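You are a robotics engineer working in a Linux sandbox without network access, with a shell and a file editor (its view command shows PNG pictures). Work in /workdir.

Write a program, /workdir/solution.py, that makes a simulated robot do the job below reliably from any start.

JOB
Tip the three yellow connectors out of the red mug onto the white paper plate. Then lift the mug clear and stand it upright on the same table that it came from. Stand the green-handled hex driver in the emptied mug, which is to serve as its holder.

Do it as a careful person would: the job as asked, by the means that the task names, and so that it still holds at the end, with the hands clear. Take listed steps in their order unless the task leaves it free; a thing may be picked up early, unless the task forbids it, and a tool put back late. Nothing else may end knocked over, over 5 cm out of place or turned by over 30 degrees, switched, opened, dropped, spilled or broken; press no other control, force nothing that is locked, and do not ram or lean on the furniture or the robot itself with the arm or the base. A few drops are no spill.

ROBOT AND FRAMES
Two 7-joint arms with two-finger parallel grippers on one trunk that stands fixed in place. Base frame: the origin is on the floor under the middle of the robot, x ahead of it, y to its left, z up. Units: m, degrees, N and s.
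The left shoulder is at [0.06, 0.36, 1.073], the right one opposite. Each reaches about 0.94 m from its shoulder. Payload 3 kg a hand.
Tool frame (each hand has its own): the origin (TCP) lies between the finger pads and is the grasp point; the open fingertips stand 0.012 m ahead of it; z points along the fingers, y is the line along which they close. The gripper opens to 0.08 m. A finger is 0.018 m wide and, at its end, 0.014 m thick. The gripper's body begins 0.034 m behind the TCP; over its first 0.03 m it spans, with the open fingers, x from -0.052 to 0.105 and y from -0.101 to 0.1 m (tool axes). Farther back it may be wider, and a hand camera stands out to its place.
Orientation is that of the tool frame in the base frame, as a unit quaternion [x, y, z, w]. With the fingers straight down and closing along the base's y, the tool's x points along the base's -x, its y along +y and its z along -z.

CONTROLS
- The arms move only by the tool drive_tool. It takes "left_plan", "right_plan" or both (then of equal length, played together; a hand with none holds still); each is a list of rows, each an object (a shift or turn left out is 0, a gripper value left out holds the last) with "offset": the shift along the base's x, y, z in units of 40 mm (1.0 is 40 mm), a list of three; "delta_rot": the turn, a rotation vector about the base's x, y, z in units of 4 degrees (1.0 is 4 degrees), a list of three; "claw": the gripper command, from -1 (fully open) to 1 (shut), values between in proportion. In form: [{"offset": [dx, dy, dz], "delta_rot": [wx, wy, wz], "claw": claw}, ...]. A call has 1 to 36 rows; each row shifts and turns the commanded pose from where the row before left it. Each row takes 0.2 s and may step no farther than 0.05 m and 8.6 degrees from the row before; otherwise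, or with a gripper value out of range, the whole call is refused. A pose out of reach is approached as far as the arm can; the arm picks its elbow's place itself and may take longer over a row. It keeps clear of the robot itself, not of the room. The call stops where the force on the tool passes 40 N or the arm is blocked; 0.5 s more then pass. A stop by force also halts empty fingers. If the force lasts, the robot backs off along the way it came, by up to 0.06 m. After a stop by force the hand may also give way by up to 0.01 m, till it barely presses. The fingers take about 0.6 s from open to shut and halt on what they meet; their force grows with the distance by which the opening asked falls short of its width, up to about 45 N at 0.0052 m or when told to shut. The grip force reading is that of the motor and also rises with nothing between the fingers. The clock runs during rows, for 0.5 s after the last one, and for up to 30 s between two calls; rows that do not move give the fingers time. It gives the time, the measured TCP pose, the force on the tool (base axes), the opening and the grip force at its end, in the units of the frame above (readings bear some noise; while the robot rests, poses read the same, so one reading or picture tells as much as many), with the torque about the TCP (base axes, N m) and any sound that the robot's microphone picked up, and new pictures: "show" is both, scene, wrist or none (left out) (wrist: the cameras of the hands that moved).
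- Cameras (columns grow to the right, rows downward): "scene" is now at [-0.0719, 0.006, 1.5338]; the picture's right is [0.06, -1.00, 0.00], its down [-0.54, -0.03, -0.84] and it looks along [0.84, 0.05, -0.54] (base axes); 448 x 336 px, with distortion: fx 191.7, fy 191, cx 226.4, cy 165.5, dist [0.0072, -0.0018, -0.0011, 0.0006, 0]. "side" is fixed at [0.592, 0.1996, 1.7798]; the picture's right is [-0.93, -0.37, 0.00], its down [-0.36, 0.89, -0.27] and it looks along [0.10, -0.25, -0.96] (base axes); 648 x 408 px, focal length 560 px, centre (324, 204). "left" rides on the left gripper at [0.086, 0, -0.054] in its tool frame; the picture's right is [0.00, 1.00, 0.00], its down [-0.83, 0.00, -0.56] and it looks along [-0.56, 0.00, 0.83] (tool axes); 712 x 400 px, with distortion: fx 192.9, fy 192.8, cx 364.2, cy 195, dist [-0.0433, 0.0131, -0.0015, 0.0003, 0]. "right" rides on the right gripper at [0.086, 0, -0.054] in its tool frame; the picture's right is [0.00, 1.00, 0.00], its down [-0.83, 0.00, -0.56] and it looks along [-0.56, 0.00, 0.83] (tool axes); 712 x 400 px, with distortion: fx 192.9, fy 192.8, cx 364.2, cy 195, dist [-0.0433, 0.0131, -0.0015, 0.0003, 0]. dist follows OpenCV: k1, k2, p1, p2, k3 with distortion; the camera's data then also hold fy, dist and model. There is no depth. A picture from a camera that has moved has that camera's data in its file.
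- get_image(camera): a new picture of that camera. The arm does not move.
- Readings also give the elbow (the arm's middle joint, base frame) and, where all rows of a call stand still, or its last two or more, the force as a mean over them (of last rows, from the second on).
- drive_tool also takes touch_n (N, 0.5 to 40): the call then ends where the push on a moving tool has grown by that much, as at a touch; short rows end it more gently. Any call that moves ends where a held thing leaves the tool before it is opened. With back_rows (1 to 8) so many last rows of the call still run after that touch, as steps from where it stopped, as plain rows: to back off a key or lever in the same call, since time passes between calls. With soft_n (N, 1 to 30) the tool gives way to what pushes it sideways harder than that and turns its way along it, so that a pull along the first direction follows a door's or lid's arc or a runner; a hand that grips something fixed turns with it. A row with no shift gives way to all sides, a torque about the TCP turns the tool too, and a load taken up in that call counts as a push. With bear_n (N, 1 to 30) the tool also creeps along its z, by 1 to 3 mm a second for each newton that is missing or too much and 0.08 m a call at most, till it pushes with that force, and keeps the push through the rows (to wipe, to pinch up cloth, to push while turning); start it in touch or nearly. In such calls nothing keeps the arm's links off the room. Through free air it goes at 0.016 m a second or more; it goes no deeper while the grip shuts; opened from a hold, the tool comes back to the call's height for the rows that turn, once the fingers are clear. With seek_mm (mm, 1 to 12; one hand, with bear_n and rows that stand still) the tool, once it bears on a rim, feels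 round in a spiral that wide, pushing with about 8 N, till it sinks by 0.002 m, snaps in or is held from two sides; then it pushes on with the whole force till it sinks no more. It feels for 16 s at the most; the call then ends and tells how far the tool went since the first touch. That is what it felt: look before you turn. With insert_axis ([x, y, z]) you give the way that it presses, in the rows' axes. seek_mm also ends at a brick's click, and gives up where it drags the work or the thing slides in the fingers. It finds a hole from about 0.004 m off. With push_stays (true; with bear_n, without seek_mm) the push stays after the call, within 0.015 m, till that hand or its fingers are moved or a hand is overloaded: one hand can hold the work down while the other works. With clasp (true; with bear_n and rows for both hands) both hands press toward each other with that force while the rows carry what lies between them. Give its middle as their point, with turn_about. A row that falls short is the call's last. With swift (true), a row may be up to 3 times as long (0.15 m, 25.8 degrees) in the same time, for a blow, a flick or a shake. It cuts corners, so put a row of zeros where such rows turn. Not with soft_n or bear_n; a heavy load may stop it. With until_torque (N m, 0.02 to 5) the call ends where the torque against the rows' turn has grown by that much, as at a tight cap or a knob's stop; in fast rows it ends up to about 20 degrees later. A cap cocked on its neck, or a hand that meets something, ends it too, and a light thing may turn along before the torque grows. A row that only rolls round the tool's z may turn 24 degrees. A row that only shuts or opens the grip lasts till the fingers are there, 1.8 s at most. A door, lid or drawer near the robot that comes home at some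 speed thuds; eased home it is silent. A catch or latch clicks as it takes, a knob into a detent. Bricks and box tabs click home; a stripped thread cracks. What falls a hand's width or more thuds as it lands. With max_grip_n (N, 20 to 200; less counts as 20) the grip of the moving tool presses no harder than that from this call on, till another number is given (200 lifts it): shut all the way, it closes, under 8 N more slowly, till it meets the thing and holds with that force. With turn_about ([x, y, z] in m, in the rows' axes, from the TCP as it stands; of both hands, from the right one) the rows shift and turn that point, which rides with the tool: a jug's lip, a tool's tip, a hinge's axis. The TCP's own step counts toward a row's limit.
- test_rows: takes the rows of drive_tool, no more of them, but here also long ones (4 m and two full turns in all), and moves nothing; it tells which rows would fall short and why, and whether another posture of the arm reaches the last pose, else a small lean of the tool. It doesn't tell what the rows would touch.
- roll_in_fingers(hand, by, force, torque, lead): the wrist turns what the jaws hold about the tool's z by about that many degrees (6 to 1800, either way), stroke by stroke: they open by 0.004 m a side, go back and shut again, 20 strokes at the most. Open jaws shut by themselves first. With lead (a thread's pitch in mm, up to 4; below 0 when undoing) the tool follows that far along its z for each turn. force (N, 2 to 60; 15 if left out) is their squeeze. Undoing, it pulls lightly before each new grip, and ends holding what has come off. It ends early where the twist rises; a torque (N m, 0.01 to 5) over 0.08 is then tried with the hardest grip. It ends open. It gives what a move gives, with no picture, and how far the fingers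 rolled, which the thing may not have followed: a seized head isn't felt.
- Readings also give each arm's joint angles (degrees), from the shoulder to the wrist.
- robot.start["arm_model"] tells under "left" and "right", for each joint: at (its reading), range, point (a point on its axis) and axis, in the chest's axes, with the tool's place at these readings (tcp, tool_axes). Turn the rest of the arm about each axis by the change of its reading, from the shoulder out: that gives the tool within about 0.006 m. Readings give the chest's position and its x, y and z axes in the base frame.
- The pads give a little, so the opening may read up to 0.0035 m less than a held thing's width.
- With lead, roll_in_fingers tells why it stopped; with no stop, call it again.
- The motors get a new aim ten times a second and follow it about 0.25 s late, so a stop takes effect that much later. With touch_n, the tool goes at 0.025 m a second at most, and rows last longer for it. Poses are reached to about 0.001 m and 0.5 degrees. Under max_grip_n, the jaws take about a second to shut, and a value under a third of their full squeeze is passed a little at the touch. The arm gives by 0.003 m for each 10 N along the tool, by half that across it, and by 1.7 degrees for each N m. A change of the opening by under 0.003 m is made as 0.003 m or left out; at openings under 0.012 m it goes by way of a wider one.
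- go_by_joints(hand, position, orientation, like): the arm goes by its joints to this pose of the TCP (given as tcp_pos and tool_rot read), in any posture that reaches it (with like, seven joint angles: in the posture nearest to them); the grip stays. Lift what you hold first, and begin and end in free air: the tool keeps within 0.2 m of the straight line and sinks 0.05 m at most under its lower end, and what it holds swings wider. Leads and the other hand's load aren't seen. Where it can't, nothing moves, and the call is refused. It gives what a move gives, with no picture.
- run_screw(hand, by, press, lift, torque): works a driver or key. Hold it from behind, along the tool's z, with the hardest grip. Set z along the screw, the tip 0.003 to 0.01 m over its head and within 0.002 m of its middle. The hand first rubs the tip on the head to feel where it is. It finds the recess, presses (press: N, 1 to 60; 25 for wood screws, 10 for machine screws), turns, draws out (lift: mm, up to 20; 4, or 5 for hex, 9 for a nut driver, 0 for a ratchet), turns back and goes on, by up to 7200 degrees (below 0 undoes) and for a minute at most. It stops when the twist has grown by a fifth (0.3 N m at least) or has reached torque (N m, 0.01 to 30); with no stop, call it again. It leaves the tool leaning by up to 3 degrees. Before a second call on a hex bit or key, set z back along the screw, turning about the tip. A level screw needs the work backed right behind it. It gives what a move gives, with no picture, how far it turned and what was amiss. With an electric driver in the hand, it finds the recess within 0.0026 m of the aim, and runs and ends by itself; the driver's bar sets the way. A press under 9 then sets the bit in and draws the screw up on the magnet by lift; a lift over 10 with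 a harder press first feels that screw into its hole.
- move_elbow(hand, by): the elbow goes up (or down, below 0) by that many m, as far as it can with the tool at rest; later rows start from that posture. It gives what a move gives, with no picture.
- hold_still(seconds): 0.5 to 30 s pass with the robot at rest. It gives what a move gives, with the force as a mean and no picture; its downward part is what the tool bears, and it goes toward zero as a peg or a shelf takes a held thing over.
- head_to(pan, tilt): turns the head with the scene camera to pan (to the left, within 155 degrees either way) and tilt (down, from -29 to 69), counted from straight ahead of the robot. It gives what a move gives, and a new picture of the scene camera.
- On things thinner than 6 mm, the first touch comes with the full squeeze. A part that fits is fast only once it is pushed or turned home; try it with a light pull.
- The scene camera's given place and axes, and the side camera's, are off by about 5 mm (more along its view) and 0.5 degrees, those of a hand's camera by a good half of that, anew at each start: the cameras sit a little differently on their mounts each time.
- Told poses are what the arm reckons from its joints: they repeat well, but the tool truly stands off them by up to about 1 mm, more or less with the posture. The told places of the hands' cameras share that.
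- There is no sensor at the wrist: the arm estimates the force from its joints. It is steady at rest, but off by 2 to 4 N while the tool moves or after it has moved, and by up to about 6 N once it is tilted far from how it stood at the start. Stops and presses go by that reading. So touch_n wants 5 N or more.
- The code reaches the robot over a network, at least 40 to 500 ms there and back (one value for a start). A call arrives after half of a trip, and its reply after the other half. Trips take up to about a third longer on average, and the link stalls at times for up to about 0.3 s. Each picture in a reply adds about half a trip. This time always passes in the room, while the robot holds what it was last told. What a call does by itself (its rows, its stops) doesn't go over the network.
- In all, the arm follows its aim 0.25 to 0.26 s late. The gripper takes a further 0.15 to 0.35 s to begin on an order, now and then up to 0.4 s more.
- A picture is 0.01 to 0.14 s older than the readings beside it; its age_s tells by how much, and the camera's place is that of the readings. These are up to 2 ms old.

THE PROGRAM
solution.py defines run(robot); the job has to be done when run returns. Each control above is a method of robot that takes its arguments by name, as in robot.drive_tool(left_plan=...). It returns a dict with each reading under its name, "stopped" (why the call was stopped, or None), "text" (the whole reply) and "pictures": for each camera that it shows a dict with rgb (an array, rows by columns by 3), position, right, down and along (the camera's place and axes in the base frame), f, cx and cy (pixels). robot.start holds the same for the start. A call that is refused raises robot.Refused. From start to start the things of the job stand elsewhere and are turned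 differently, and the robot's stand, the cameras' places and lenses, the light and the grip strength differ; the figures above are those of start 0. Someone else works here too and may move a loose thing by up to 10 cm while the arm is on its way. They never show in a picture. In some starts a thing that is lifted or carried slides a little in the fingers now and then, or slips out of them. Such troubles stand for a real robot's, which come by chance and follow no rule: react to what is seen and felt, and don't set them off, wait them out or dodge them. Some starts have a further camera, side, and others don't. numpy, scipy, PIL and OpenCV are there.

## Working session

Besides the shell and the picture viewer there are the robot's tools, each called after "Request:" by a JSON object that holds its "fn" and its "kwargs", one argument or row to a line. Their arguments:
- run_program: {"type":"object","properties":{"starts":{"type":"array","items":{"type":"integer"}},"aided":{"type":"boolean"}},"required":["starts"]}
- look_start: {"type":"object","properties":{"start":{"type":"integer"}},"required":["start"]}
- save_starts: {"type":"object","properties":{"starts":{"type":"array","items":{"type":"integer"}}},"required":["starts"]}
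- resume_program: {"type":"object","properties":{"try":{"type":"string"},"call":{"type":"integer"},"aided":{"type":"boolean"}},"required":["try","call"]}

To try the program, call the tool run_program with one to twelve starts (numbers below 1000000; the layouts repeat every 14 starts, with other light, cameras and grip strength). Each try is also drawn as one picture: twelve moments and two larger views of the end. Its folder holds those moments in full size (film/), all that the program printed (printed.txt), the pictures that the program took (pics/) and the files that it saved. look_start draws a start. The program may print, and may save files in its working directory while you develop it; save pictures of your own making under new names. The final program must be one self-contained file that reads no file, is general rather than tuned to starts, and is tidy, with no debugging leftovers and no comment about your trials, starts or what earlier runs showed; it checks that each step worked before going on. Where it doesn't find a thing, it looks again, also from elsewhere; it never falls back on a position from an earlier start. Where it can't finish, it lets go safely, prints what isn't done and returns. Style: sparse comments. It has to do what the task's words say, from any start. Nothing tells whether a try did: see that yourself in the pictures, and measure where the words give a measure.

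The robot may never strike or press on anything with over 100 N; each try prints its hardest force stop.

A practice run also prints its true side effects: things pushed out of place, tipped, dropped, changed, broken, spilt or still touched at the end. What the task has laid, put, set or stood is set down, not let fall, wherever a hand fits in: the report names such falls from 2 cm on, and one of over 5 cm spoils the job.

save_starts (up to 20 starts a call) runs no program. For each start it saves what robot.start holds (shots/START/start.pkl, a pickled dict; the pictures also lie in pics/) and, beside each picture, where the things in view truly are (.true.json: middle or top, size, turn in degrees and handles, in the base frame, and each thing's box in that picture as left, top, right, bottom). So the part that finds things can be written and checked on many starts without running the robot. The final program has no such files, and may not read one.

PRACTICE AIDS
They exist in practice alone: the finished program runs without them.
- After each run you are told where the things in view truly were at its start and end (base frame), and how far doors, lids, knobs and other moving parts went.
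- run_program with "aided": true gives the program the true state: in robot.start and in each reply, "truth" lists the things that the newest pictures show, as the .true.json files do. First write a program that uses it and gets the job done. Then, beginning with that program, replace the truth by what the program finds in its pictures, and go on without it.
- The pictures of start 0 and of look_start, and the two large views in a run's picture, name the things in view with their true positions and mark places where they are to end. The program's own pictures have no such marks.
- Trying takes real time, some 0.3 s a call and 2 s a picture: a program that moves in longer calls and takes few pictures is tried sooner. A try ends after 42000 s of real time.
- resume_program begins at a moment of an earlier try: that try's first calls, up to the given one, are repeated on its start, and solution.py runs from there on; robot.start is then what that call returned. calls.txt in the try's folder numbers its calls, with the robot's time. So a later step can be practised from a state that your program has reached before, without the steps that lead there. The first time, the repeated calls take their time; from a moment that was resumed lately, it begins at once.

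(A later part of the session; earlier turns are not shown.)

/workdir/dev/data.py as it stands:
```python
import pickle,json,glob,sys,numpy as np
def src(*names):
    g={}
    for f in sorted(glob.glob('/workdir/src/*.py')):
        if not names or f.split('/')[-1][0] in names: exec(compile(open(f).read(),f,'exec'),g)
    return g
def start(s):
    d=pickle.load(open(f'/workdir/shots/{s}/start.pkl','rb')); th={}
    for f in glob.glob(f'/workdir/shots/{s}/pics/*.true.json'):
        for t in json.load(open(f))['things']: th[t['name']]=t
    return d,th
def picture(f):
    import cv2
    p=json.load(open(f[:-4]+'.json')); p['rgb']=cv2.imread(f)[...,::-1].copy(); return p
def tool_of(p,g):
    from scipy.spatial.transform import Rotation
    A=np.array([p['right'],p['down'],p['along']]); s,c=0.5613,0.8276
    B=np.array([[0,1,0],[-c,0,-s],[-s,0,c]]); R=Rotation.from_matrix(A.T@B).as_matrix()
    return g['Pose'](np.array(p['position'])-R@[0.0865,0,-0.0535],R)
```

```bash
cd /workdir && cat src/f_job.py
```

```text
class Job:
    def __init__(self, robot):
        self.robot = robot
        self.arms = [Arm(robot, "left"), Arm(robot, "right")]
        self.table = self.mug = self.home = self.plate = self.driver = self.clutter = None
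        self.way_back, self.plated, self.failed_grips = [], [], []
        self.lifted, self.tipped, self.facing = False, False, None

    def arms_by_side(self, left_first):
        return self.arms if left_first else self.arms[::-1]

    def other(self, arm):
        return self.arms[arm is self.arms[0]]

    def travel(self, arm, goal):
        level = self.table + TALLEST if self.table else arm.pose.p[2] - FINGERTIP
        if np.linalg.norm(goal.p - arm.pose.p) > 0.01 or np.linalg.norm(turn_between(goal, arm.pose)) > 3:
            arm.move(arm.route(goal, level))

    def park(self, arm, x=0.62, y=0.3, yaw=-20):
        height = self.table + 0.33 if self.table else arm.pose.p[2]
        self.travel(arm, Pose((x, arm.side * y, height), turn(Z, arm.side * yaw) @ DOWN))

    def park_both(self, *place):
        inner, outer = sorted(self.arms, key=lambda arm: arm.side * arm.pose.p[1])
        try:
            self.park(inner, *place)
        finally:
            self.park(outer, *place)

    def let_go(self, arm, opening=AJAR):
        arm.load = arm.held = None
        arm.grip(opening)
        arm.move([arm.pose.backed(STANDOFF)], step=0.012)

    # Looking

    def look(self):
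        return [arm.look() for arm in self.arms]

    def look_at(self, arm, target, yaw, slope, distance):
        pose = watching(target, yaw, slope, distance)
        inward = unit((arm.chain.points[0] - pose.p) * [1, 1, 0])
        nearer = (pose + shift * inward for shift in np.arange(0, 0.3, 0.02))
        self.travel(arm, next((near for near in nearer if arm.chain.reaches([near], 12)), pose))
        return arm.look()

    def search(self, name, finder, views):
        """Look from one pair of places after another till the finder gives something."""
        found = finder(views)
        for place in ((0.5, 0.3, 0), (0.5, 0.18, 0), (0.7, 0.22, -10), (0.5, 0.45, 0), (0.6, 0.5, 45)):
            if found is not None:
                return found
            self.park_both(*place)
            found = finder(self.look())
        if found is None:
            raise Setback(f"the {name} is not to be seen")
        return found

    def spot_mug(self, views):
        if self.mug is not None:
            mug, overlap = refit_mug(views, self.mug)
            if overlap > 0.78 and mug.tilt() < 1:
                return mug
        red = locate_red(views)
        if red is None:
            return None
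        foot = np.append(red[:2], self.table or red[2] - 0.04)
        mug, overlap = search_mug(views, foot, free_height=self.table is None)
        if overlap < 0.78 and self.lifted:
            fallen, better = search_fallen_mug(views, foot)
            if better > overlap + 0.03:
                mug, overlap = fallen, better
        return mug if overlap > 0.65 else None

    def spot_plate(self, views):
        near, within = (self.mug.p, 0.55) if self.plate is None else (self.plate, 0.15)
        plate, score = find_plate(views, self.table, near, within)
        return plate if score > 0.42 else None

    def spot_driver(self, views):
        found = [(np.linalg.norm(driver.p - view.eye), driver) for view in views
                 for driver in [find_driver(view, self.table)] if driver is not None]
        return min(found, key=lambda pair: pair[0])[1] if found else None

    def survey(self):
        views = self.look()
        self.mug = self.search("mug", self.spot_mug, views)
        if not self.lifted:
            self.table, self.home = self.mug.p[2], self.mug.p
        self.tipped |= self.mug.tilt() > 1
        self.plate = self.search("plate", self.spot_plate, views)
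        self.driver = self.spot_driver(views) or self.driver
        self.clutter = Clutter(views, self.table, solid_mug(self.mug))
        return views

    def clear_round_mug(self, poses):
        """Whether the hand keeps off other things; close to the mug, its outline would pass for one."""
        points = np.vstack([pose.place(HAND) for pose in poses])
        return self.clutter.room(points[flat_distance(points, (self.mug @ MUG_MIDDLE).p) > 0.14]) > 0.008

    # The mug

    def can_take_mug(self, arm, grip, way):
        reach = [(self.mug @ grip).backed(STANDOFF), self.mug @ grip]
        poses = reach + [mug @ grip for mug in way]
        if not (arm.chain.reaches(poses, 8) and self.clear_round_mug(reach)):
            return False
        self.park(self.other(arm))
        return arm.can_follow(arm.route(reach[0], self.table + TALLEST) + poses[1:])

    def plan_pour(self):
        if abs(azimuth(self.mug.R[:, 0])) > 60:
            return None
        for arm, slope, yaw, upright in itertools.product(
                self.arms_by_side(self.plate[1] > self.mug.p[1]), (35, 45, 25), (90, 105, 75), (0.5, 0.25, 0)):
            grip, yaw = handle_grip(slope), arm.side * yaw
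            way = carrying(self.mug, self.plate, yaw, upright) + [pouring(self.plate, yaw, 130)]
            if self.can_take_mug(arm, grip, way):
                return arm, grip, yaw, upright
        return None

    def plan_move(self):
        """An arm, a grip and a way for standing the mug on a free spot, best with its handle toward the robot."""
        spot, upright = self.free_spot() + CARRY_HEIGHT * Z, righting(self.mug, self.table)[-1]
        grips = [grip for grip in rim_grips() if (self.mug @ grip).place(HAND)[:, 2].min() > self.table + 0.02]
        for facing in sorted(range(-150, 181, 30), key=abs):
            way = righting(self.mug, self.table, wrap(facing - azimuth(upright.R[:, 0])))
            for grip, arm in itertools.product(grips, self.arms_by_side(self.mug.p[1] > 0)):
                if self.can_take_mug(arm, grip, way + [Pose(spot, way[-1].R)]):
                    return arm, grip, way
        raise Setback("no arm can get at the mug")

    def sight_mug(self, arm, grip, tolerance):
        view = arm.look()
        mug, overlap = refit_mug([view], self.mug, free_height=True)
        if overlap < 0.5 or np.linalg.norm(mug.place(grip.p) - self.mug.place(grip.p)) > tolerance:
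            raise Setback("the mug is not where it was")
        self.mug = mug
        return view

    def take_mug(self, arm, grip, views):
        arm.grip(AJAR)
        self.travel(arm, (self.mug @ grip).backed(STANDOFF))
        view = self.sight_mug(arm, grip, 0.03)
        if not self.lifted:
            self.table = self.plate[2] = self.mug.p[2]
        self.clutter = Clutter(views + [view], self.table, solid_mug(self.mug))
        arm.move([(self.mug @ grip).backed(STANDOFF)], step=0.02)
        for gap in (0.05, 0.03, 0):
            if arm.move([(self.mug @ grip).backed(gap)], step=0.01, touch=8):
                raise Setback("the fingers met something on their way to the mug")
            self.sight_mug(arm, grip, 0.01)
        arm.grip(0)
        if not 0.001 < arm.opening < 0.018:
            arm.grip(AJAR)
            raise Setback("the fingers missed the mug")
        arm.hold(MUG_POINTS, arm.pose.inverse() @ self.mug)
        self.lifted, self.facing, self.way_back = True, np.eye(3), righting(self.mug, self.table)
        arm.carry(self.way_back[:1], step=0.008)

    def check_hold(self, arm):
        view = arm.look()
        held, overlap = fit_held_mug(view, arm.held)
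        if overlap > 0.5:
            arm.held = held
        return view

    def check_plate(self, view, mug):
        view.open[view.outline(mug.place(MUG_BODY * [1.08, 1.08, 1.02]))] = 0
        plate = self.spot_plate([view])
        if plate is None or flat_distance(plate, self.plate) > 0.04:
            raise Setback("the plate is not where it was")
        self.plate = plate

    def pour(self, arm, yaw, upright):
        for first, last in ((0, 4), (4, 7), (7, 9)):
            view = self.check_hold(arm)
            if first < 5:
                self.check_plate(view, arm.pose @ arm.held)
            way = carrying(self.mug, self.plate, yaw, upright)
            self.way_back = way[round(8 * upright):][::-1]
            arm.carry(way[first:last], step=0.02, swing=5)
        self.check_hold(arm)
        self.tipped = True
        for tilt, swing in ((102, 1.5), (111, 0.9), (120, 0.9), (128, 0.9), (115, 4), (136, 4)):
            arm.carry([pouring(self.plate, yaw, tilt)], step=0.005, swing=swing)
            view = self.check_hold(arm)
            if tilt > 115 and not yellow_in_mug(view, arm.pose @ arm.held):
                return
        raise Setback("a connector stays in the mug")

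    def free_spot(self):
        """Bare table near the mug's first place, clear of the plate, and with room to pick up the driver."""
        def cost(spot):
            crowding = 0 if self.driver is None else max(0.17 - flat_distance(spot, self.driver.p), 0)
            lacking = max(PLATE_R + MUG_R + 0.025 - flat_distance(spot, self.plate),
                          MUG_R + 0.01 - self.clutter.margin(spot), 0.075 - self.clutter.inside(spot), 0)
            return flat_distance(spot, self.home) + 1.5 * crowding + 20 * lacking

        return min(level_grid(np.append(self.home[:2], self.table), 0.12, 0.01).reshape(-1, 3), key=cost)

    def put_mug(self, arm):
        """Lift the held mug clear, bring it back upright, lower it till the table bears it, and let go."""
        mug = arm.pose @ arm.held
        if mug.tilt() > 20:
            arm.carry([mug + 0.015 * Z], step=0.008)
            reached = int(np.argmin([np.linalg.norm(pose.p - mug.p) for pose in self.way_back]))
            for pose in self.way_back[reached:][::-2][::-1]:
                self.check_hold(arm)
                arm.carry([pose + 0.015 * Z], step=0.02, swing=5)
        self.driver = self.spot_driver([self.check_hold(arm)]) or self.driver
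        goal = Pose(self.free_spot(), self.facing)
        arm.carry([goal + (CARRY_HEIGHT + 0.005) * Z], step=0.02, swing=5)
        self.check_hold(arm)
        arm.carry([goal + 0.012 * Z], step=0.008, swing=3)
        if not arm.carry([goal + -0.015 * Z], step=0.002, touch=5):
            raise Setback("the mug has not met the table")
        self.mug = goal
        self.let_go(arm)

    def mug_is_empty(self):
        arm = self.arms_by_side(self.mug.p[1] > 0)[0]
        view = self.look_at(arm, self.mug.p, 45 * arm.side, 88, 0.26)
        self.park(arm)
        return not yellow_in_mug(view, self.mug)

    def empty_mug(self):
        for _ in range(5):
            views = self.survey()
            settled = self.mug.tilt() < 1 and flat_distance(self.mug.p, self.plate) > PLATE_R + MUG_R - 0.008
            if settled and self.tipped and self.mug_is_empty():
                return
            plan = settled and self.plan_pour()
            if plan:
                arm, grip, yaw, upright = plan
                self.take_mug(arm, grip, views)
                self.pour(arm, yaw, upright)
            else:
                arm, grip, way = self.plan_move()
                self.take_mug(arm, grip, views)
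                self.way_back, self.facing = way, way[-1].R
            self.put_mug(arm)
            self.clear_hands()
        raise Setback("the mug does not come empty")

    # The connectors

    def check_connectors(self):
        """Count them on the plate, and bring back any that has come to lie beside it."""
        arm, views = self.arms_by_side(self.plate[1] > self.mug.p[1])[0], []
        for yaw, distance in ((0, 0.25), (-50, 0.3), (50, 0.3), (0, 0.35), (-50, 0.3), (50, 0.3), (0, 0.25)):
            views = views[-2:] + [self.look_at(arm, self.plate, yaw, 72, distance)]
            self.plate = self.search("plate", self.spot_plate, views[-1:])
            patches = find_connectors(views[-1], self.plate)
            self.plated = [place for place, count in patches if flat_distance(place, self.plate) < PLATE_R
                           for _ in range(count)]
            if len(self.plated) >= CONNECTORS:
                return
            strays = [place for place, _ in patches if flat_distance(place, self.plate) >= PLATE_R]
            if strays and len(views) > 1:
                self.take_connector(arm, min(strays, key=lambda place: flat_distance(place, self.plate)), views)
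                self.lay_connector(arm)
                views = []
        raise Setback("not all connectors show on the plate")

    def take_connector(self, arm, place, views):
        rim = self.plate + circle(PLATE_R, PLATE_H, 120)
        clutter = Clutter(views, self.table, place[None], np.vstack([solid_mug(self.mug), rim]))
        grips = [Pose(np.append(place[:2], self.table + FINGERTIP), turn(Z, yaw) @ turn(Y, lean) @ DOWN)
                 for lean in (0, 20, -20) for yaw in range(-180, 180, 15)]
        goal = max((grip for grip in grips if arm.chain.reaches([grip, grip + 0.15 * Z], 10)),
                   key=lambda grip: min(clutter.room(grip.place(HAND)), 0.025) - grip.R[2, 2] / 20, default=None)
        if goal is None or clutter.room(goal.place(HAND)) < 0.004:
            raise Setback("the hand cannot get at a stray connector")
        arm.grip(AJAR)
        self.travel(arm, goal + 0.06 * Z)
        seen = [place for place, _ in find_connectors(arm.look(), np.append(goal.p[:2], self.table))
                if flat_distance(place, goal.p) < 0.015]
        if not seen:
            raise Setback("the stray connector is not where it was")
        goal.p[:2] = seen[0][:2]
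        if arm.move([goal + 0.06 * Z, goal + 0.01 * Z], step=0.01, touch=8):
            raise Setback("the hand met something above the connector")
        arm.move([goal + -0.005 * Z], step=0.002, touch=5)
        arm.grip(0)
        if not 0.005 < arm.opening < 0.025:
            arm.grip(AJAR)
            raise Setback("the fingers missed the connector")
        arm.hold(CONNECTOR_POINTS, arm.pose.inverse() @ Pose(np.append(goal.p[:2], self.table)))
        arm.move([arm.pose + 0.03 * Z], step=0.01)

    def lay_connector(self, arm):
        spots = np.vstack([self.plate, self.plate + circle(WELL_R - 0.025, 0, 12)])
        spot = max(spots, key=lambda spot: min((flat_distance(spot, place) for place in self.plated), default=0))
        goal = Pose(spot + 0.004 * Z) @ arm.held.inverse()
        self.travel(arm, goal + 0.025 * Z)
        arm.move([goal + -0.005 * Z], step=0.003, touch=5)
        self.let_go(arm, arm.opening + 0.008)

    # The driver

    def plan_insertion(self, arm, grip):
        """The heading in which the hand can put the driver into the mug with this grip, if there is one."""
        held, mug = pinched(grip.inverse()), cKDTree(solid_mug(self.mug))
        for yaw in -arm.side * np.array([90, 75, 105, 60, 120]):
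            poses = [driver @ held.inverse() for driver in inserting(self.mug, yaw)]
            points = np.vstack([pose.place(HAND[len(FINGERS):]) for pose in poses])
            if (points[:, 2].min() > self.table + 0.025 and mug.query(points, distance_upper_bound=0.02)[0].min() > 0.012
                    and self.clear_round_mug(poses) and arm.chain.reaches(poses[::2], 10)):
                return yaw
        return None

    def grip_room(self, arm, driver, grip):
        """The room round the hand at this grip, or 0 where the arm cannot take it."""
        pose = driver @ grip
        room = self.clutter.room(pose.place(HAND))
        return room if room > 0.004 and arm.chain.reaches([pose, pose + HOVER * Z], 5) else 0.0

    def plan_driver(self, arm):
        """A grip, and the heading for the insertion, or None where the driver has to be laid elsewhere first."""
        def cost(option):
            plainness, grip = option
            cramped = max(0.035 - self.clutter.room((self.driver @ grip).place(HAND)), 0)
            failed = sum(np.linalg.norm(turn_between(grip, other)) < 15 for other in self.failed_grips)
            return plainness + 150 * cramped + 2 * failed

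        grips = [grip for _, grip in sorted(driver_grips(), key=cost) if self.grip_room(arm, self.driver, grip)]
        direct = ((grip, self.plan_insertion(arm, grip)) for grip in grips[:60] if grip.p[0] < 0)
        for grip, yaw in itertools.chain((plan for plan in direct if plan[1] is not None), ((grip, None) for grip in grips)):
            if arm.can_follow(arm.route(self.driver @ grip + HOVER * Z, self.table + TALLEST) + [self.driver @ grip]):
                return grip, yaw
        raise Setback("the hand cannot get at the driver")

    def take_driver(self, arm, grip):
        arm.grip(AJAR)
        self.travel(arm, self.driver @ grip + HOVER * Z)
        expected, driver = self.driver, find_driver(arm.look(), self.table)
        if driver is None or flat_distance(driver.place(DRIVER_POINTS), expected.place(DRIVER_POINTS)).max() > 0.03:
            raise Setback("the driver is not where it was")
        self.driver, goal = driver, driver @ grip
        arm.move([goal + HOVER * Z])
        for height in (0.065, 0.03, 0.012):
            if arm.move([goal + height * Z], step=0.02, touch=8):
                self.failed_grips.append(grip)
                raise Setback("the hand met something above the driver")
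            if not driver_lies_at(arm.look(), driver):
                raise Setback("the driver is not where it was")
        arm.move([goal + -0.005 * Z], step=0.002, touch=5)
        for _ in range(3):
            arm.grip(0)
            if arm.opening < 2 * GRIP_R + 0.001:
                break
            arm.grip(arm.opening + 0.006)
        if not 0.013 < arm.opening < 2 * GRIP_R + 0.001:
            self.failed_grips.append(grip)
            arm.grip(AJAR)
            raise Setback("the fingers missed the driver")
        arm.hold(DRIVER_POINTS, pinched(arm.pose.inverse() @ self.driver))
        inward = self.off_the_edge(arm)
        arm.move([arm.pose + 0.004 * Z, arm.pose + 0.01 * Z + inward, arm.pose + 0.03 * Z + inward], step=0.01)

    def off_the_edge(self, arm):
        """The shift that brings the driver's grip well over the table as it is lifted."""
        def cost(shift):
            cramped = self.clutter.room((arm.pose + shift).place(HAND)) < 0.015 and shift.any()
            return cramped + np.linalg.norm(shift) + 3 * max(0.08 - self.clutter.inside(self.driver.p + shift), 0)

        return min(level_grid(np.zeros(3), 0.08, 0.02).reshape(-1, 3).round(3), key=cost)

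    def lay_driver(self, arm):
        """Lay the held driver down where the plainest grip will be easy."""
        plain, grip = min(driver_grips(), key=lambda option: option[0])[1], arm.held.inverse()
        places = [(np.linalg.norm(shift) + abs(yaw) / 1000, Pose(self.driver.p + shift, turn(Z, yaw) @ self.driver.R))
                  for shift in level_grid(np.zeros(3), 0.15, 0.03).reshape(-1, 3) for yaw in range(-90, 91, 30)]
        goal = next((place for _, place in sorted(places, key=lambda pair: pair[0])
                     if self.clutter.margin(place.place(DRIVER_POINTS)) > 0.04 and self.grip_room(arm, place, grip) > 0.015
                     and self.grip_room(arm, place, plain) > 0.035 and arm.chain.reaches([place @ plain], 20)), self.driver)
        self.travel(arm, goal @ grip + 0.06 * Z)
        arm.move([goal @ grip + -0.005 * Z], step=0.004, touch=5)
        self.driver = goal
        self.let_go(arm)

    def watch_driver(self, arm):
        view = self.other(arm).look()
        held = measure_held_driver(view, arm.pose, arm.held)
        if held is None:
            raise Setback("the driver does not show in the fingers")
        arm.held = held
        return view

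    def insert_driver(self, arm, yaw):
        self.travel(arm, inserting(self.mug, yaw)[0] @ arm.held.inverse())
        for _ in range(5):
            mug = self.spot_mug([self.watch_driver(arm)])
            if mug is None or mug.tilt() > 1:
                raise Setback("the mug is not where it was")
            self.mug, way = mug, inserting(mug, yaw)
            tip = (arm.pose @ arm.held).place(TIP * X)
            if np.linalg.norm(tip - way[1].place(TIP * X)) < 0.008:
                break
            arm.carry(way[:2] if flat_distance(tip, mug.p) > 0.02 else way[1:2], step=0.015, swing=4)
        else:
            raise Setback("the driver's tip does not stay over the mug")
        if arm.carry(way[2:3], step=0.01, swing=4, touch=8):
            raise Setback("the driver met something on its way in")
        self.watch_driver(arm)
        if not arm.carry(way[3:4], step=0.01, swing=4, touch=8):
            arm.carry([way[4] + -0.008 * Z], step=0.002, touch=5)
        if (arm.pose @ arm.held).place(TIP * X)[2] > self.table + MUG_FLOOR + 0.02:
            raise Setback("the driver has not reached the mug's floor")
        self.let_go(arm)

    def stand_driver(self):
        views = self.look()
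        self.mug = self.search("mug", self.spot_mug, views)
        if self.mug.tilt() > 1:
            self.empty_mug()
        elif driver_stands_in(views, self.mug):
            return
        self.driver = self.search("driver", self.spot_driver, views)
        arm, helper = self.arms_by_side(self.driver.p[1] > self.mug.p[1] - 0.05)
        self.park(helper)
        for _ in range(3):
            arm.grip(OPEN)
            bearing = azimuth(self.driver.p - arm.chain.points[0])
            close = [self.look_at(arm, self.driver.p, bearing + yaw * arm.side, 62, 0.3) for yaw in (40, -40)]
            self.driver = self.search("driver", self.spot_driver, close)
            self.clutter = Clutter(views + close, self.table, self.driver.place(DRIVER_POINTS), solid_mug(self.mug))
            grip, yaw = self.plan_driver(arm)
            if yaw is not None:
                break
            self.take_driver(arm, grip)
            self.lay_driver(arm)
        else:
            raise Setback("the driver does not come to lie within an easy grip")
        self.travel(helper, watching(self.mug.p + 0.17 * Z, yaw + 110 * arm.side, 25, 0.34))
        self.take_driver(arm, grip)
        self.insert_driver(arm, yaw)
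        arm.move([arm.raised(arm.pose, self.table + 0.2)])
        arm.grip(OPEN)
        views = [self.look_at(arm, self.mug.p + MUG_H * Z, -60 * arm.side, 55, 0.3), helper.look()]
        self.mug = self.search("mug", self.spot_mug, views)
        if self.mug.tilt() > 1 or not driver_stands_in(views, self.mug):
            raise Setback("the driver does not stand in the mug")

    # Running

    def clear_hands(self):
        for arm in self.arms:
            if arm.load is MUG_POINTS:
                self.put_mug(arm)
            elif arm.load is DRIVER_POINTS:
                self.lay_driver(arm)
            elif arm.load is CONNECTOR_POINTS:
                self.lay_connector(arm)
            elif self.table and arm.pose.place(HAND)[:, 2].min() < self.table + MUG_H:
                if arm.opening > 0.005:
                    arm.grip(max(arm.opening, AJAR))
                arm.move([arm.pose.backed(0.06)], step=0.012)
        self.park_both()
        for arm in self.arms:
            if arm.opening < OPEN - 0.002:
                arm.grip(OPEN)

    def attempt(self, step, tries):
        for _ in range(tries):
            try:
                step()
                return True
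            except (Setback, self.robot.Refused) as why:
                print(f"Setback: {why}")
            if step != self.clear_hands:
                self.attempt(self.clear_hands, 3)
        return False


def run(robot):
    job = Job(robot)
    if not job.attempt(job.empty_mug, 8):
        print("Not done: emptying the mug and standing it down, and standing the driver in it.")
        return
    if not job.attempt(job.check_connectors, 4):
        print("Not done: getting all three connectors onto the plate.")
    if not job.attempt(job.stand_driver, 10):
        print("Not done: standing the driver in the mug.")
```

```bash
cd /workdir && cat dev/probe.py dev/drop.py dev/stat.py dev/t9.py dev/sub.py; ls runs | tail -20; cat runs/016_start6/log.txt | head -120
```

```text
# ---- dev probe ----
import time as _time, traceback as _tb
_run, _T, _S = run, {}, {'t': 0, 'n': 0}
_log = open('log.txt', 'w')
def LOG(*a):
    print(f"{_S['t']:.0f}s c{_S['n']}", *a, file=_log, flush=True)
def _mm(v): return np.round(np.asarray(v) * 1000).astype(int).tolist()
class _Proxy:
    def __init__(s, r): s.__dict__['r'] = r
    def __getattr__(s, n):
        f = getattr(s.r, n)
        if n in ('start', 'Refused'): return f
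        def g(**k):
            o = f(**k); _S['n'] += 1; _note(o)
            if o.get('stopped'): LOG('  STOP', o['stopped'][:100])
            if o.get('sound'): LOG('  SOUND', o['sound'])
            if n == 'test_rows' and 'would fall short' in o['text']: LOG('  test_rows', o['text'][:200].replace('\n', ' '))
            return o
        return g
def _note(o):
    _S['t'] = o.get('time', _S['t'])
    for t in o.get('truth') or []: _T[t['name']] = t
    if o.get('truth'): _T['conn'] = [t['centre'] for t in o['truth'] if t['name'] == 'power connector']
def _vs(kind, P):
    if P is None: return 'None'
    if kind == 'plate':
        return f"{_mm(P)}" + (f" err {_mm((P - _T['paper plate']['centre'])[:2])}" if 'paper plate' in _T else '')
    name, c = ('mug', [-0.019, 0, 0.0475]) if kind == 'mug' else ('hex driver', [0.0335, 0, 0])
    tilt = P.tilt() if kind == 'mug' else np.degrees(np.arcsin(-P.R[2, 0]))
    s = f"{_mm(P.p)} yaw {azimuth(P.R[:, 0]):.0f} tilt {tilt:.0f}"
    if name in _T: s += f" | err {_mm(P.place(c) - _T[name]['centre'])} true yaw {_T[name]['yaw']} tilt {_T[name]['tilt']}"
    return s
def _hook(owner, name, say):
    f = getattr(owner, name) if owner else globals()[name]
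    def g(*a, **k):
        t0 = _time.process_time()
        try: r = f(*a, **k)
        except Setback as e:
            LOG(name, 'SETBACK', e); raise
        LOG(name, say(a, r), f'({_time.process_time() - t0:.1f})' if _time.process_time() - t0 > 1 else ''); return r
    if owner: setattr(owner, name, g)
    else: globals()[name] = g
def _grip(g): return f"p {_mm(g.p)} z {np.round(g.R[:, 2], 2)} x {np.round(g.R[:, 0], 2)}"
_hook(Job, 'spot_mug', lambda a, r: _vs('mug', r))
_hook(None, 'find_plate', lambda a, r: _vs('plate', r[0]) + f' score {r[1]:.2f}')
_hook(Job, 'spot_driver', lambda a, r: _vs('driver', r))
_hook(None, 'fit_held_mug', lambda a, r: f"ov {r[1]:.2f} tcp in mug {_mm(r[0].inverse().p)} " + _vs('mug', a[0].tool @ r[0]))
_hook(None, 'measure_held_driver', lambda a, r: 'None' if r is None else f"tip in tool {_mm(r.place(TIP * X))} " + _vs('driver', a[1] @ r))
_hook(None, 'yellow_in_mug', lambda a, r: r)
_hook(None, 'driver_stands_in', lambda a, r: r)
_hook(None, 'driver_lies_at', lambda a, r: r)
_hook(None, 'find_connectors', lambda a, r: f"{[(_mm((p - a[1])[:2]), n) for p, n in r]} true {[_mm((c - a[1])) for c in _T.get('conn', [])]}")
_hook(Job, 'plan_pour', lambda a, r: r and (r[0].hand, _grip(r[1]), r[2]))
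_hook(Job, 'plan_driver', lambda a, r: f"{_grip(r[0])} yaw {r[1]} room {a[0].clutter.room((a[0].driver @ r[0]).place(HAND)):.3f} spare {a[1].chain.solve(a[0].driver @ r[0])[1]:.0f}")
_hook(Job, 'off_the_edge', lambda a, r: _mm(r))
for _n in ('refit_mug', 'search_mug', 'search_fallen_mug'): _hook(None, _n, lambda a, r: f'ov {r[1]:.2f} ' + _vs('mug', r[0]))
_hook(Job, 'plan_move', lambda a, r: (r[0].hand, _grip(r[1]), azimuth(r[2][-1].R[:, 0])))
_hook(Job, 'take_connector', lambda a, r: a[1].opening)
_hook(Job, 'free_spot', lambda a, r: _mm(r - a[0].home))
_hook(Job, 'take_mug', lambda a, r: f"table {a[0].table:.4f} w {a[1].opening}")
_hook(Job, 'take_driver', lambda a, r: f"w {a[1].opening} " + _vs('driver', a[1].pose @ a[1].held))
_hook(Job, 'let_go', lambda a, r: f"z {a[1].pose.backed(-0.075).p[2]:.4f} " + str([(n, _T[n]['centre'], _T[n]['tilt']) for n in ('mug', 'hex driver') if n in _T]))
for _n in ('empty_mug', 'pour', 'put_mug', 'check_connectors', 'lay_driver', 'insert_driver', 'stand_driver', 'clear_hands'): _hook(Job, _n, lambda a, r: 'done')
_ci = Clutter.__init__
def _cinit(s, views, table, thing, *k):
    _ci(s, views, table, thing, *k); c = thing.mean(0)
    def ij(P): return np.clip(np.round((P[:, :2] - c[:2]) / 0.008 + 40).astype(int), 0, 80)
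    H = np.zeros((81, 81)); k = ij(s.covered.data); H[80 - k[:, 0], 80 - k[:, 1]] = 0.025
    k = ij(s.things.data); np.maximum.at(H, (80 - k[:, 0], 80 - k[:, 1]), s.things.data[:, 2] - table)
    im = cv2.applyColorMap((np.clip(H / 0.15, 0, 1) * 255).astype(np.uint8), cv2.COLORMAP_JET); k = ij(thing); im[80 - k[:, 0], 80 - k[:, 1]] = 255
    k = ij(s.beyond.data); im[80 - k[:, 0], 80 - k[:, 1]] = 60
    cv2.imwrite(f"clutter{_S['n']:03d}.png", cv2.resize(im, (400, 400), interpolation=0))
Clutter.__init__ = _cinit
def run(robot):
    _note(robot.start)
    try: _run(_Proxy(robot))
    except Exception: LOG(_tb.format_exc()); raise
    LOG('END')

# ---- dev: emulate a slip-out at a chosen tilt ----
_carry, _D = Arm.carry, {}
def _dcarry(self, poses, **o):
    if self.load is MUG_POINTS and 'done' not in _D:
        if 'at' not in _D:
            rng = np.random.default_rng(int(self.robot.start['left_tcp_pos'][2] * 1e4) + SEED)
            _D['at'], _D['back'], _D['peak'] = rng.choice(DROPS), False, 0
            LOG('will drop at', _D['at'])
        path = subdivide(self.pose @ self.held, poses, 0.02, 5)
        for i, p in enumerate(path):
            t = p.tilt(); _D['peak'] = max(_D['peak'], t)
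            if (_D['at'] > 0 and t >= _D['at']) or (_D['at'] < 0 and _D['peak'] > 110 and t <= -_D['at']):
                _carry(self, path[:i + 1], **o); _D['done'] = 1
                self.grip(0.024); self.robot.hold_still(seconds=1.0); self.grip(0)
                LOG('DROPPED', t, self.opening)
                self.load = self.held = None
                raise Setback('it slipped out of the fingers (emulated)')
    return _carry(self, poses, **o)
Arm.carry = _dcarry
SEED, DROPS = 0, [22, 30, 35, 45, -45, -30]
import sys,glob,re,numpy as np
H=np.array([(-0.040, 0.072), (-0.046, 0.077), (-0.054, 0.079), (-0.065, 0.075), (-0.0715, 0.065),(-0.073, 0.055), (-0.070, 0.042)])*1000
H=np.vstack([np.linspace(a,b,20) for a,b in zip(H,H[1:])])
for d in sorted(sum([glob.glob(f'/workdir/runs/{a}*') for a in sys.argv[1:]],[])):
    try: L=open(d+'/log.txt').read().splitlines()
    except: continue
    P=[eval(m.group(1)) for l in L for m in [re.search(r'tcp in mug (\[.*?\])',l)] if m]
    off=[np.linalg.norm(H-[p[0],p[2]],axis=1).min() for p in P]
    ev=[];last=''
    for l in L:
        w=l.split()
        if len(w)>2 and w[2] in('take_mug','take_driver') and 'SETBACK' not in l: last=w[2][5:]+'+'; t0=int(w[0][:-1])
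        if 'left the tool' in l: ev.append(f"{last}{int(w[0][:-1])-t0}s {re.search(r'row [0-9]+',l).group(0)}" if last else 'early slip')
        if 'SETBACK' in l and w[2] in('stand_driver','empty_mug','check_connectors','clear_hands') and 'slipped' not in l: ev.append(l.split('SETBACK')[1][:40])
    print(d.split('/')[-1],L[-1].split()[0],'off max %.0f'%max(off or [0]),'last',P[-1] if P else None,ev)
from data import *
g=src('a','b','c','d','e'); globals().update(g)
d,th=start(4)
for yaw in range(0,360,45):
  for roll in (-115,115):
    mug=Pose([0.66,-0.02,0.779],turn(Z,yaw)@turn(Y,90)@turn(Z,roll))@MUG_MIDDLE.inverse()
    grips=[gr for gr in rim_grips() if (mug@gr).place(HAND)[:,2].min()>0.76]
    o=f'{yaw} {roll} grips {len(grips)}'
    rising=leaning(mug,0.74)[::-2]
    for h in ('left','right'):
        C=Chain(d,h)
        a=[gr for gr in grips if C.reaches([mug@gr,(mug@gr).backed(STANDOFF)],8)]
        b=[gr for gr in a if C.reaches([m@gr for m in rising],8)]
        o+=f' | {h} {len(a)} {len(b)}'
    print(o)
def sub(f,*pairs):
    f='/workdir/'+f; s=open(f).read()
    for a,b in zip(pairs[::2],pairs[1::2]):
        assert s.count(a)==1,(f,a,s.count(a))
        s=s.replace(a,b)
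    open(f,'w').write(s)
014_start6
014_start9
015_start124
015_start125
015_start126
015_start127
015_start128
015_start129
015_start130
015_start131
015_start132
015_start133
015_start134
015_start135
016_start0
016_start1
016_start4
016_start5
016_start6
016_start9
0s c2 search_mug ov 0.86 [660, 20, 737] yaw -0 tilt 0 | err [-1, 0, -3] true yaw 180.0 tilt 0 
0s c2 spot_mug [660, 20, 737] yaw -0 tilt 0 | err [-1, 0, -3] true yaw 180.0 tilt 0 
0s c2 find_plate [682, -196, 737] err [-3, 2] score 0.65 
0s c2 spot_driver [594, 355, 745] yaw -63 tilt -0 | err [1, 1, -3] true yaw -62.0 tilt 0 
4s c4 plan_pour ('right', 'p [-65, 0, 71] z [ 0.82  0.   -0.57] x [0.57 0.   0.82]', -90) 
12s c7 refit_mug ov 0.84 [663, 20, 736] yaw 0 tilt 0 | err [2, 0, -3] true yaw 180.0 tilt 0 
15s c10 refit_mug ov 0.82 [661, 19, 738] yaw 0 tilt 0 | err [0, -1, -1] true yaw 180.0 tilt 0 
16s c12 refit_mug ov 0.79 [661, 20, 738] yaw 0 tilt 0 | err [0, 0, -1] true yaw 180.0 tilt 0 
19s c14 refit_mug ov 0.77 [659, 20, 741] yaw 0 tilt 0 | err [-2, 0, 2] true yaw 180.0 tilt 0 
21s c15 will drop at 45
22s c16 take_mug table 0.7362 w 0.0138 
22s c17 fit_held_mug ov 0.78 tcp in mug [-65, 0, 71] [663, 18, 765] yaw -0 tilt 2 | err [1, -1, 0] true yaw -180.0 tilt 0 
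22s c17 find_plate [688, -200, 736] err [3, -2] score 0.76 
25s c19 fit_held_mug ov 0.80 tcp in mug [-65, 1, 71] [673, -41, 767] yaw -33 tilt 0 | err [0, 0, 0] true yaw 146.0 tilt 2 
25s c19 find_plate [686, -200, 736] err [1, -2] score 0.72 
34s c23 DROPPED 47.00000000000001 0.0
34s c23 pour SETBACK it slipped out of the fingers (emulated)
34s c23 empty_mug SETBACK it slipped out of the fingers (emulated)
38s c25 clear_hands done 
38s c27 refit_mug ov 0.60 [583, -13, 741] yaw 26 tilt 0 | err [-17, -18, 19] true yaw 55.0 tilt 89 
38s c27 search_mug ov 0.51 [586, -14, 736] yaw -6 tilt 0 | err [-16, -8, 14] true yaw 55.0 tilt 89 
38s c27 search_fallen_mug ov 0.91 [612, -42, 775] yaw -124 tilt 90 | err [-2, 2, -4] true yaw 55.0 tilt 89 (2.0)
38s c27 spot_mug [612, -42, 775] yaw -124 tilt 90 | err [-2, 2, -4] true yaw 55.0 tilt 89 (2.6)
38s c27 find_plate [684, -198, 736] err [-1, 1] score 0.66 
38s c27 spot_driver [593, 354, 745] yaw -63 tilt -0 | err [0, 0, -3] true yaw -62.0 tilt 0 
38s c27 free_spot [0, 0, 0] 
38s c28 plan_move ('right', 'p [32, -18, 84] z [-0.19 -0.32 -0.93] x [ 0.46  0.8  -0.37]', np.float64(-59.99999999999999)) 
48s c31 refit_mug ov 0.89 [618, -46, 775] yaw -125 tilt 90 | err [6, -1, -3] true yaw 55.0 tilt 89 
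52s c34 refit_mug ov 0.91 [616, -46, 775] yaw -125 tilt 90 | err [5, 0, -2] true yaw 55.0 tilt 89 
53s c36 refit_mug ov 0.90 [616, -46, 775] yaw -126 tilt 90 | err [4, -1, -4] true yaw 55.0 tilt 89 
55s c38 refit_mug ov 0.92 [614, -44, 775] yaw -125 tilt 90 | err [2, 2, -1] true yaw 55.0 tilt 89 
58s c40 take_mug table 0.7362 w 0.0057 
60s c42 fit_held_mug ov 0.98 tcp in mug [34, -14, 82] [613, -48, 819] yaw -128 tilt 90 | err [2, 2, 2] true yaw 54.0 tilt 89 
61s c44 fit_held_mug ov 0.98 tcp in mug [34, -13, 82] [612, -43, 824] yaw -124 tilt 90 | err [2, 1, 2] true yaw 58.0 tilt 89 
63s c46 fit_held_mug ov 0.98 tcp in mug [33, -14, 83] [614, -28, 815] yaw -94 tilt 67 | err [3, 2, 2] true yaw 92.0 tilt 66 
66s c48 fit_held_mug ov 0.98 tcp in mug [33, -14, 82] [606, -17, 804] yaw -68 tilt 45 | err [3, 2, 1] true yaw 120.0 tilt 44 
68s c50 fit_held_mug ov 0.98 tcp in mug [33, -14, 82] [590, -15, 795] yaw -62 tilt 22 | err [4, 2, 1] true yaw 127.0 tilt 22 
70s c52 fit_held_mug ov 0.98 tcp in mug [33, -15, 82] [572, -16, 781] yaw -60 tilt 0 | err [4, 2, 0] true yaw 130.0 tilt 1 
70s c52 spot_driver None 
70s c52 free_spot [0, 0, 0] 
72s c54 fit_held_mug ov 0.98 tcp in mug [33, -15, 82] [660, 20, 771] yaw -60 tilt 0 | err [4, 3, 0] true yaw 130.0 tilt 1 
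76s c56   STOP stopped in row 7 (right hand): the force on the tool changed by as much as was asked; the commanded 
79s c58 let_go z 0.8218 [('mug', [0.648, 0.033, 0.787], 0), ('hex driver', [0.608, 0.324, 0.748], 0)] 
79s c58 put_mug done (1.6)
86s c60 clear_hands done 
86s c62 refit_mug ov 0.86 [659, 18, 736] yaw -53 tilt 0 | err [-1, 1, -3] true yaw 130.0 tilt 0 
86s c62 spot_mug [659, 18, 736] yaw -53 tilt 0 | err [-1, 1, -3] true yaw 130.0 tilt 0 
86s c62 find_plate [684, -198, 736] err [-1, 1] score 0.63 
86s c62 spot_driver [593, 354, 745] yaw -63 tilt -0 | err [0, 0, -3] true yaw -62.0 tilt 0 
93s c65 yellow_in_mug True 
93s c66 plan_pour ('right', 'p [-65, 0, 71] z [ 0.82  0.   -0.57] x [0.57 0.   0.82]', -90) 
100s c69 refit_mug ov 0.84 [661, 17, 735] yaw -50 tilt 0 | err [1, -2, -5] true yaw 130.0 tilt 0 
103s c72 refit_mug ov 0.84 [659, 20, 740] yaw -50 tilt 0 | err [-1, 1, 0] true yaw 130.0 tilt 0 
104s c74 refit_mug ov 0.77 [660, 19, 738] yaw -50 tilt 0 | err [-1, 0, -2] true yaw 130.0 tilt 0 
107s c76 refit_mug ov 0.77 [659, 20, 741] yaw -50 tilt 0 | err [-2, 1, 1] true yaw 130.0 tilt 0 
110s c78 take_mug table 0.7362 w 0.0138 
110s c79 fit_held_mug ov 0.83 tcp in mug [-64, 1, 70] [660, 17, 766] yaw -50 tilt 2 | err [-1, 0, 1] true yaw 129.0 tilt 1 
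110s c79 find_plate [688, -202, 736] err [3, -3] score 0.73 
112s c81 fit_held_mug ov 0.75 tcp in mug [-65, 0, 72] [674, -44, 766] yaw -65 tilt 2 | err [0, -1, 0] true yaw 114.0 tilt 2 
112s c81 find_plate [686, -204, 736] err [1, -5] score 0.81 
116s c83 fit_held_mug ov 0.68 tcp in mug [-66, 0, 71] [677, -73, 791] yaw -80 tilt 48 | err [0, -1, -1] true yaw 99.0 tilt 51 
119s c85 fit_held_mug ov 0.78 tcp in mug [-65, 2, 69] [687, -68, 814] yaw 70 tilt 95 | err [-1, -1, 1] true yaw -92.0 tilt 97 
121s c87 fit_held_mug ov 0.78 tcp in mug [-64, 2, 69] [686, -74, 825] yaw 91 tilt 102 | err [-1, -2, 1] true yaw -82.0 tilt 104 
124s c89 fit_held_mug ov 0.77 tcp in mug [-64, 2, 68] [687, -85, 837] yaw 89 tilt 111 | err [0, -2, 0] true yaw -86.0 tilt 113 
128s c91 fit_held_mug ov 0.73 tcp in mug [-65, 2, 70] [685, -96, 845] yaw 90 tilt 118 | err [-1, 0, -1] true yaw -87.0 tilt 122 
128s c91 yellow_in_mug False 
128s c91 pour done (1.9)
129s c93 fit_held_mug ov 0.72 tcp in mug [-65, 2, 71] [685, -95, 860] yaw 90 tilt 118 | err [0, -1, -1] true yaw -87.0 tilt 122 
132s c95 fit_held_mug ov 0.79 tcp in mug [-64, 2, 69] [686, -67, 829] yaw 87 tilt 96 | err [0, -2, 0] true yaw -79.0 tilt 97 
135s c97 fit_held_mug ov 0.64 tcp in mug [-65, 1, 73] [678, -74, 803] yaw -82 tilt 45 | err [-1, -1, -1] true yaw 97.0 tilt 49 
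138s c99 fit_held_mug ov 0.83 tcp in mug [-64, 1, 70] [678, -60, 781] yaw -70 tilt 3 | err [0, 0, 0] true yaw 109.0 tilt 4 
138s c99 spot_driver None 
138s c99 free_spot [0, 0, 0] 
142s c101 fit_held_mug ov 0.78 tcp in mug [-65, 1, 71] [662, 18, 771] yaw -1 tilt 1 | err [0, -1, 0] true yaw 179.0 tilt 2 
146s c103   STOP stopped in row 6 (right hand): the force on the tool changed by as much as was asked; the commanded 
149s c105 let_go z 0.8130 [('mug', [0.64, 0.022, 0.787], 0), ('hex driver', [0.608, 0.324, 0.748], 0)] 
149s c105 put_mug done (1.4)
156s c107 clear_hands done 
156s c109 refit_mug ov 0.84 [658, 22, 736] yaw 0 tilt 0 | err [-1, 0, -3] true yaw 180.0 tilt 0 
156s c109 spot_mug [658, 22, 736] yaw 0 tilt 0 | err [-1, 0, -3] true yaw 180.0 tilt 0 
156s c109 find_plate [684, -198, 736] err [-1, 2] score 0.63 
156s c109 spot_driver [594, 355, 745] yaw -63 tilt -0 | err [1, 1, -3] true yaw -62.0 tilt 0 
163s c112 yellow_in_mug False 
163s c112 empty_mug done (10.7)
165s c114 find_plate [686, -198, 736] err [1, 2] score 0.68 
165s c114 find_connectors [([-13, -62], 1), ([22, -32], 1), ([3, -19], 1)] true [[-14, -62, 13], [-1, -18, 17], [21, -32, 13]] 
165s c114 check_connectors done 
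165s c116 refit_mug ov 0.87 [659, 25, 736] yaw -3 tilt 0 | err [0, 4, -3] true yaw 180.0 tilt 0 
165s c116 spot_mug [659, 25, 736] yaw -3 tilt 0 | err [0, 4, -3] true yaw 180.0 tilt 0 
165s c116 driver_stands_in False 
165s c116 spot_driver [593, 355, 745] yaw -63 tilt -0 | err [0, 1, -3] true yaw -62.0 tilt 0 
176s c122 spot_driver [593, 355, 745] yaw -63 tilt -0 | err [0, 1, -3] true yaw -62.0 tilt 0 
176s c123 plan_driver p [-12, 0, 4] z [ 0.  0. -1.] x [-1.  0.  0.] yaw -90 room 0.060 spare 45 (1.1)
187s c130 driver_lies_at True 
190s c132 driver_lies_at True 
191s c134 driver_lies_at True 
194s c135   STOP stopped in row 7 (left hand): the force on the tool changed by as much as was asked; the commanded p
195s c136 off_the_edge [20, 0, 0] 
197s c137 take_driver w 0.0163 [613, 351, 775] yaw -63 tilt 0 | err [0, -3, -4] true yaw -62.0 tilt 0 
203s c139 measure_held_driver tip in tool [-130, 0, 5] [659, 1, 1001] yaw 88 tilt 78 | err [0, -1, -2] true yaw 90.0 tilt 78 
203s c139 refit_mug ov 0.92 [663, 22, 736] yaw 1 tilt 0 | err [4, -1, -3] true yaw 180.0 tilt 0 
203s c139 spot_mug [663, 22, 736] yaw 1 tilt 0 | err [4, -1, -3] true yaw 180.0 tilt 0 
204s c141 measure_held_driver tip in tool [-130, 0, 9] [663, -3, 964] yaw 90 tilt 79 | err [0, -2, -2] true yaw 92.0 tilt 78 
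204s c141 refit_mug ov 0.92 [663, 22, 736] yaw 1 tilt 0 | err [4, -1, -3] true yaw 180.0 tilt 0 
204s c141 spot_mug [663, 22, 736] yaw 1 tilt 0 | err [4, -1, -3] true yaw 180.0 tilt 0 
208s c143 measure_held_driver tip in tool [-127, 0, 4] [663, -1, 903] yaw 90 tilt 72 | err [0, -1, 0] true yaw 91.0 tilt 71 
213s c145   STOP stopped in row 7 (left hand): the force on the tool changed by as much as was asked; the commanded p
216s c147 let_go z 0.8644 [('mug', [0.64, 0.022, 0.787], 0), ('hex driver', [0.661, 0.007, 0.821], 58)] 
216s c147 insert_driver done 
224s c152 refit_mug ov 0.85 [659, 22, 736] yaw 2 tilt 0 | err [0, -1, -3] true yaw 180.0 tilt 0 
224s c152 spot_mug [659, 22, 736] yaw 2 tilt 0 | err [0, -1, -3] true yaw 180.0 tilt 0 
224s c152 driver_stands_in True 
224s c152 stand_driver done (2.7)
224s c152 END
```

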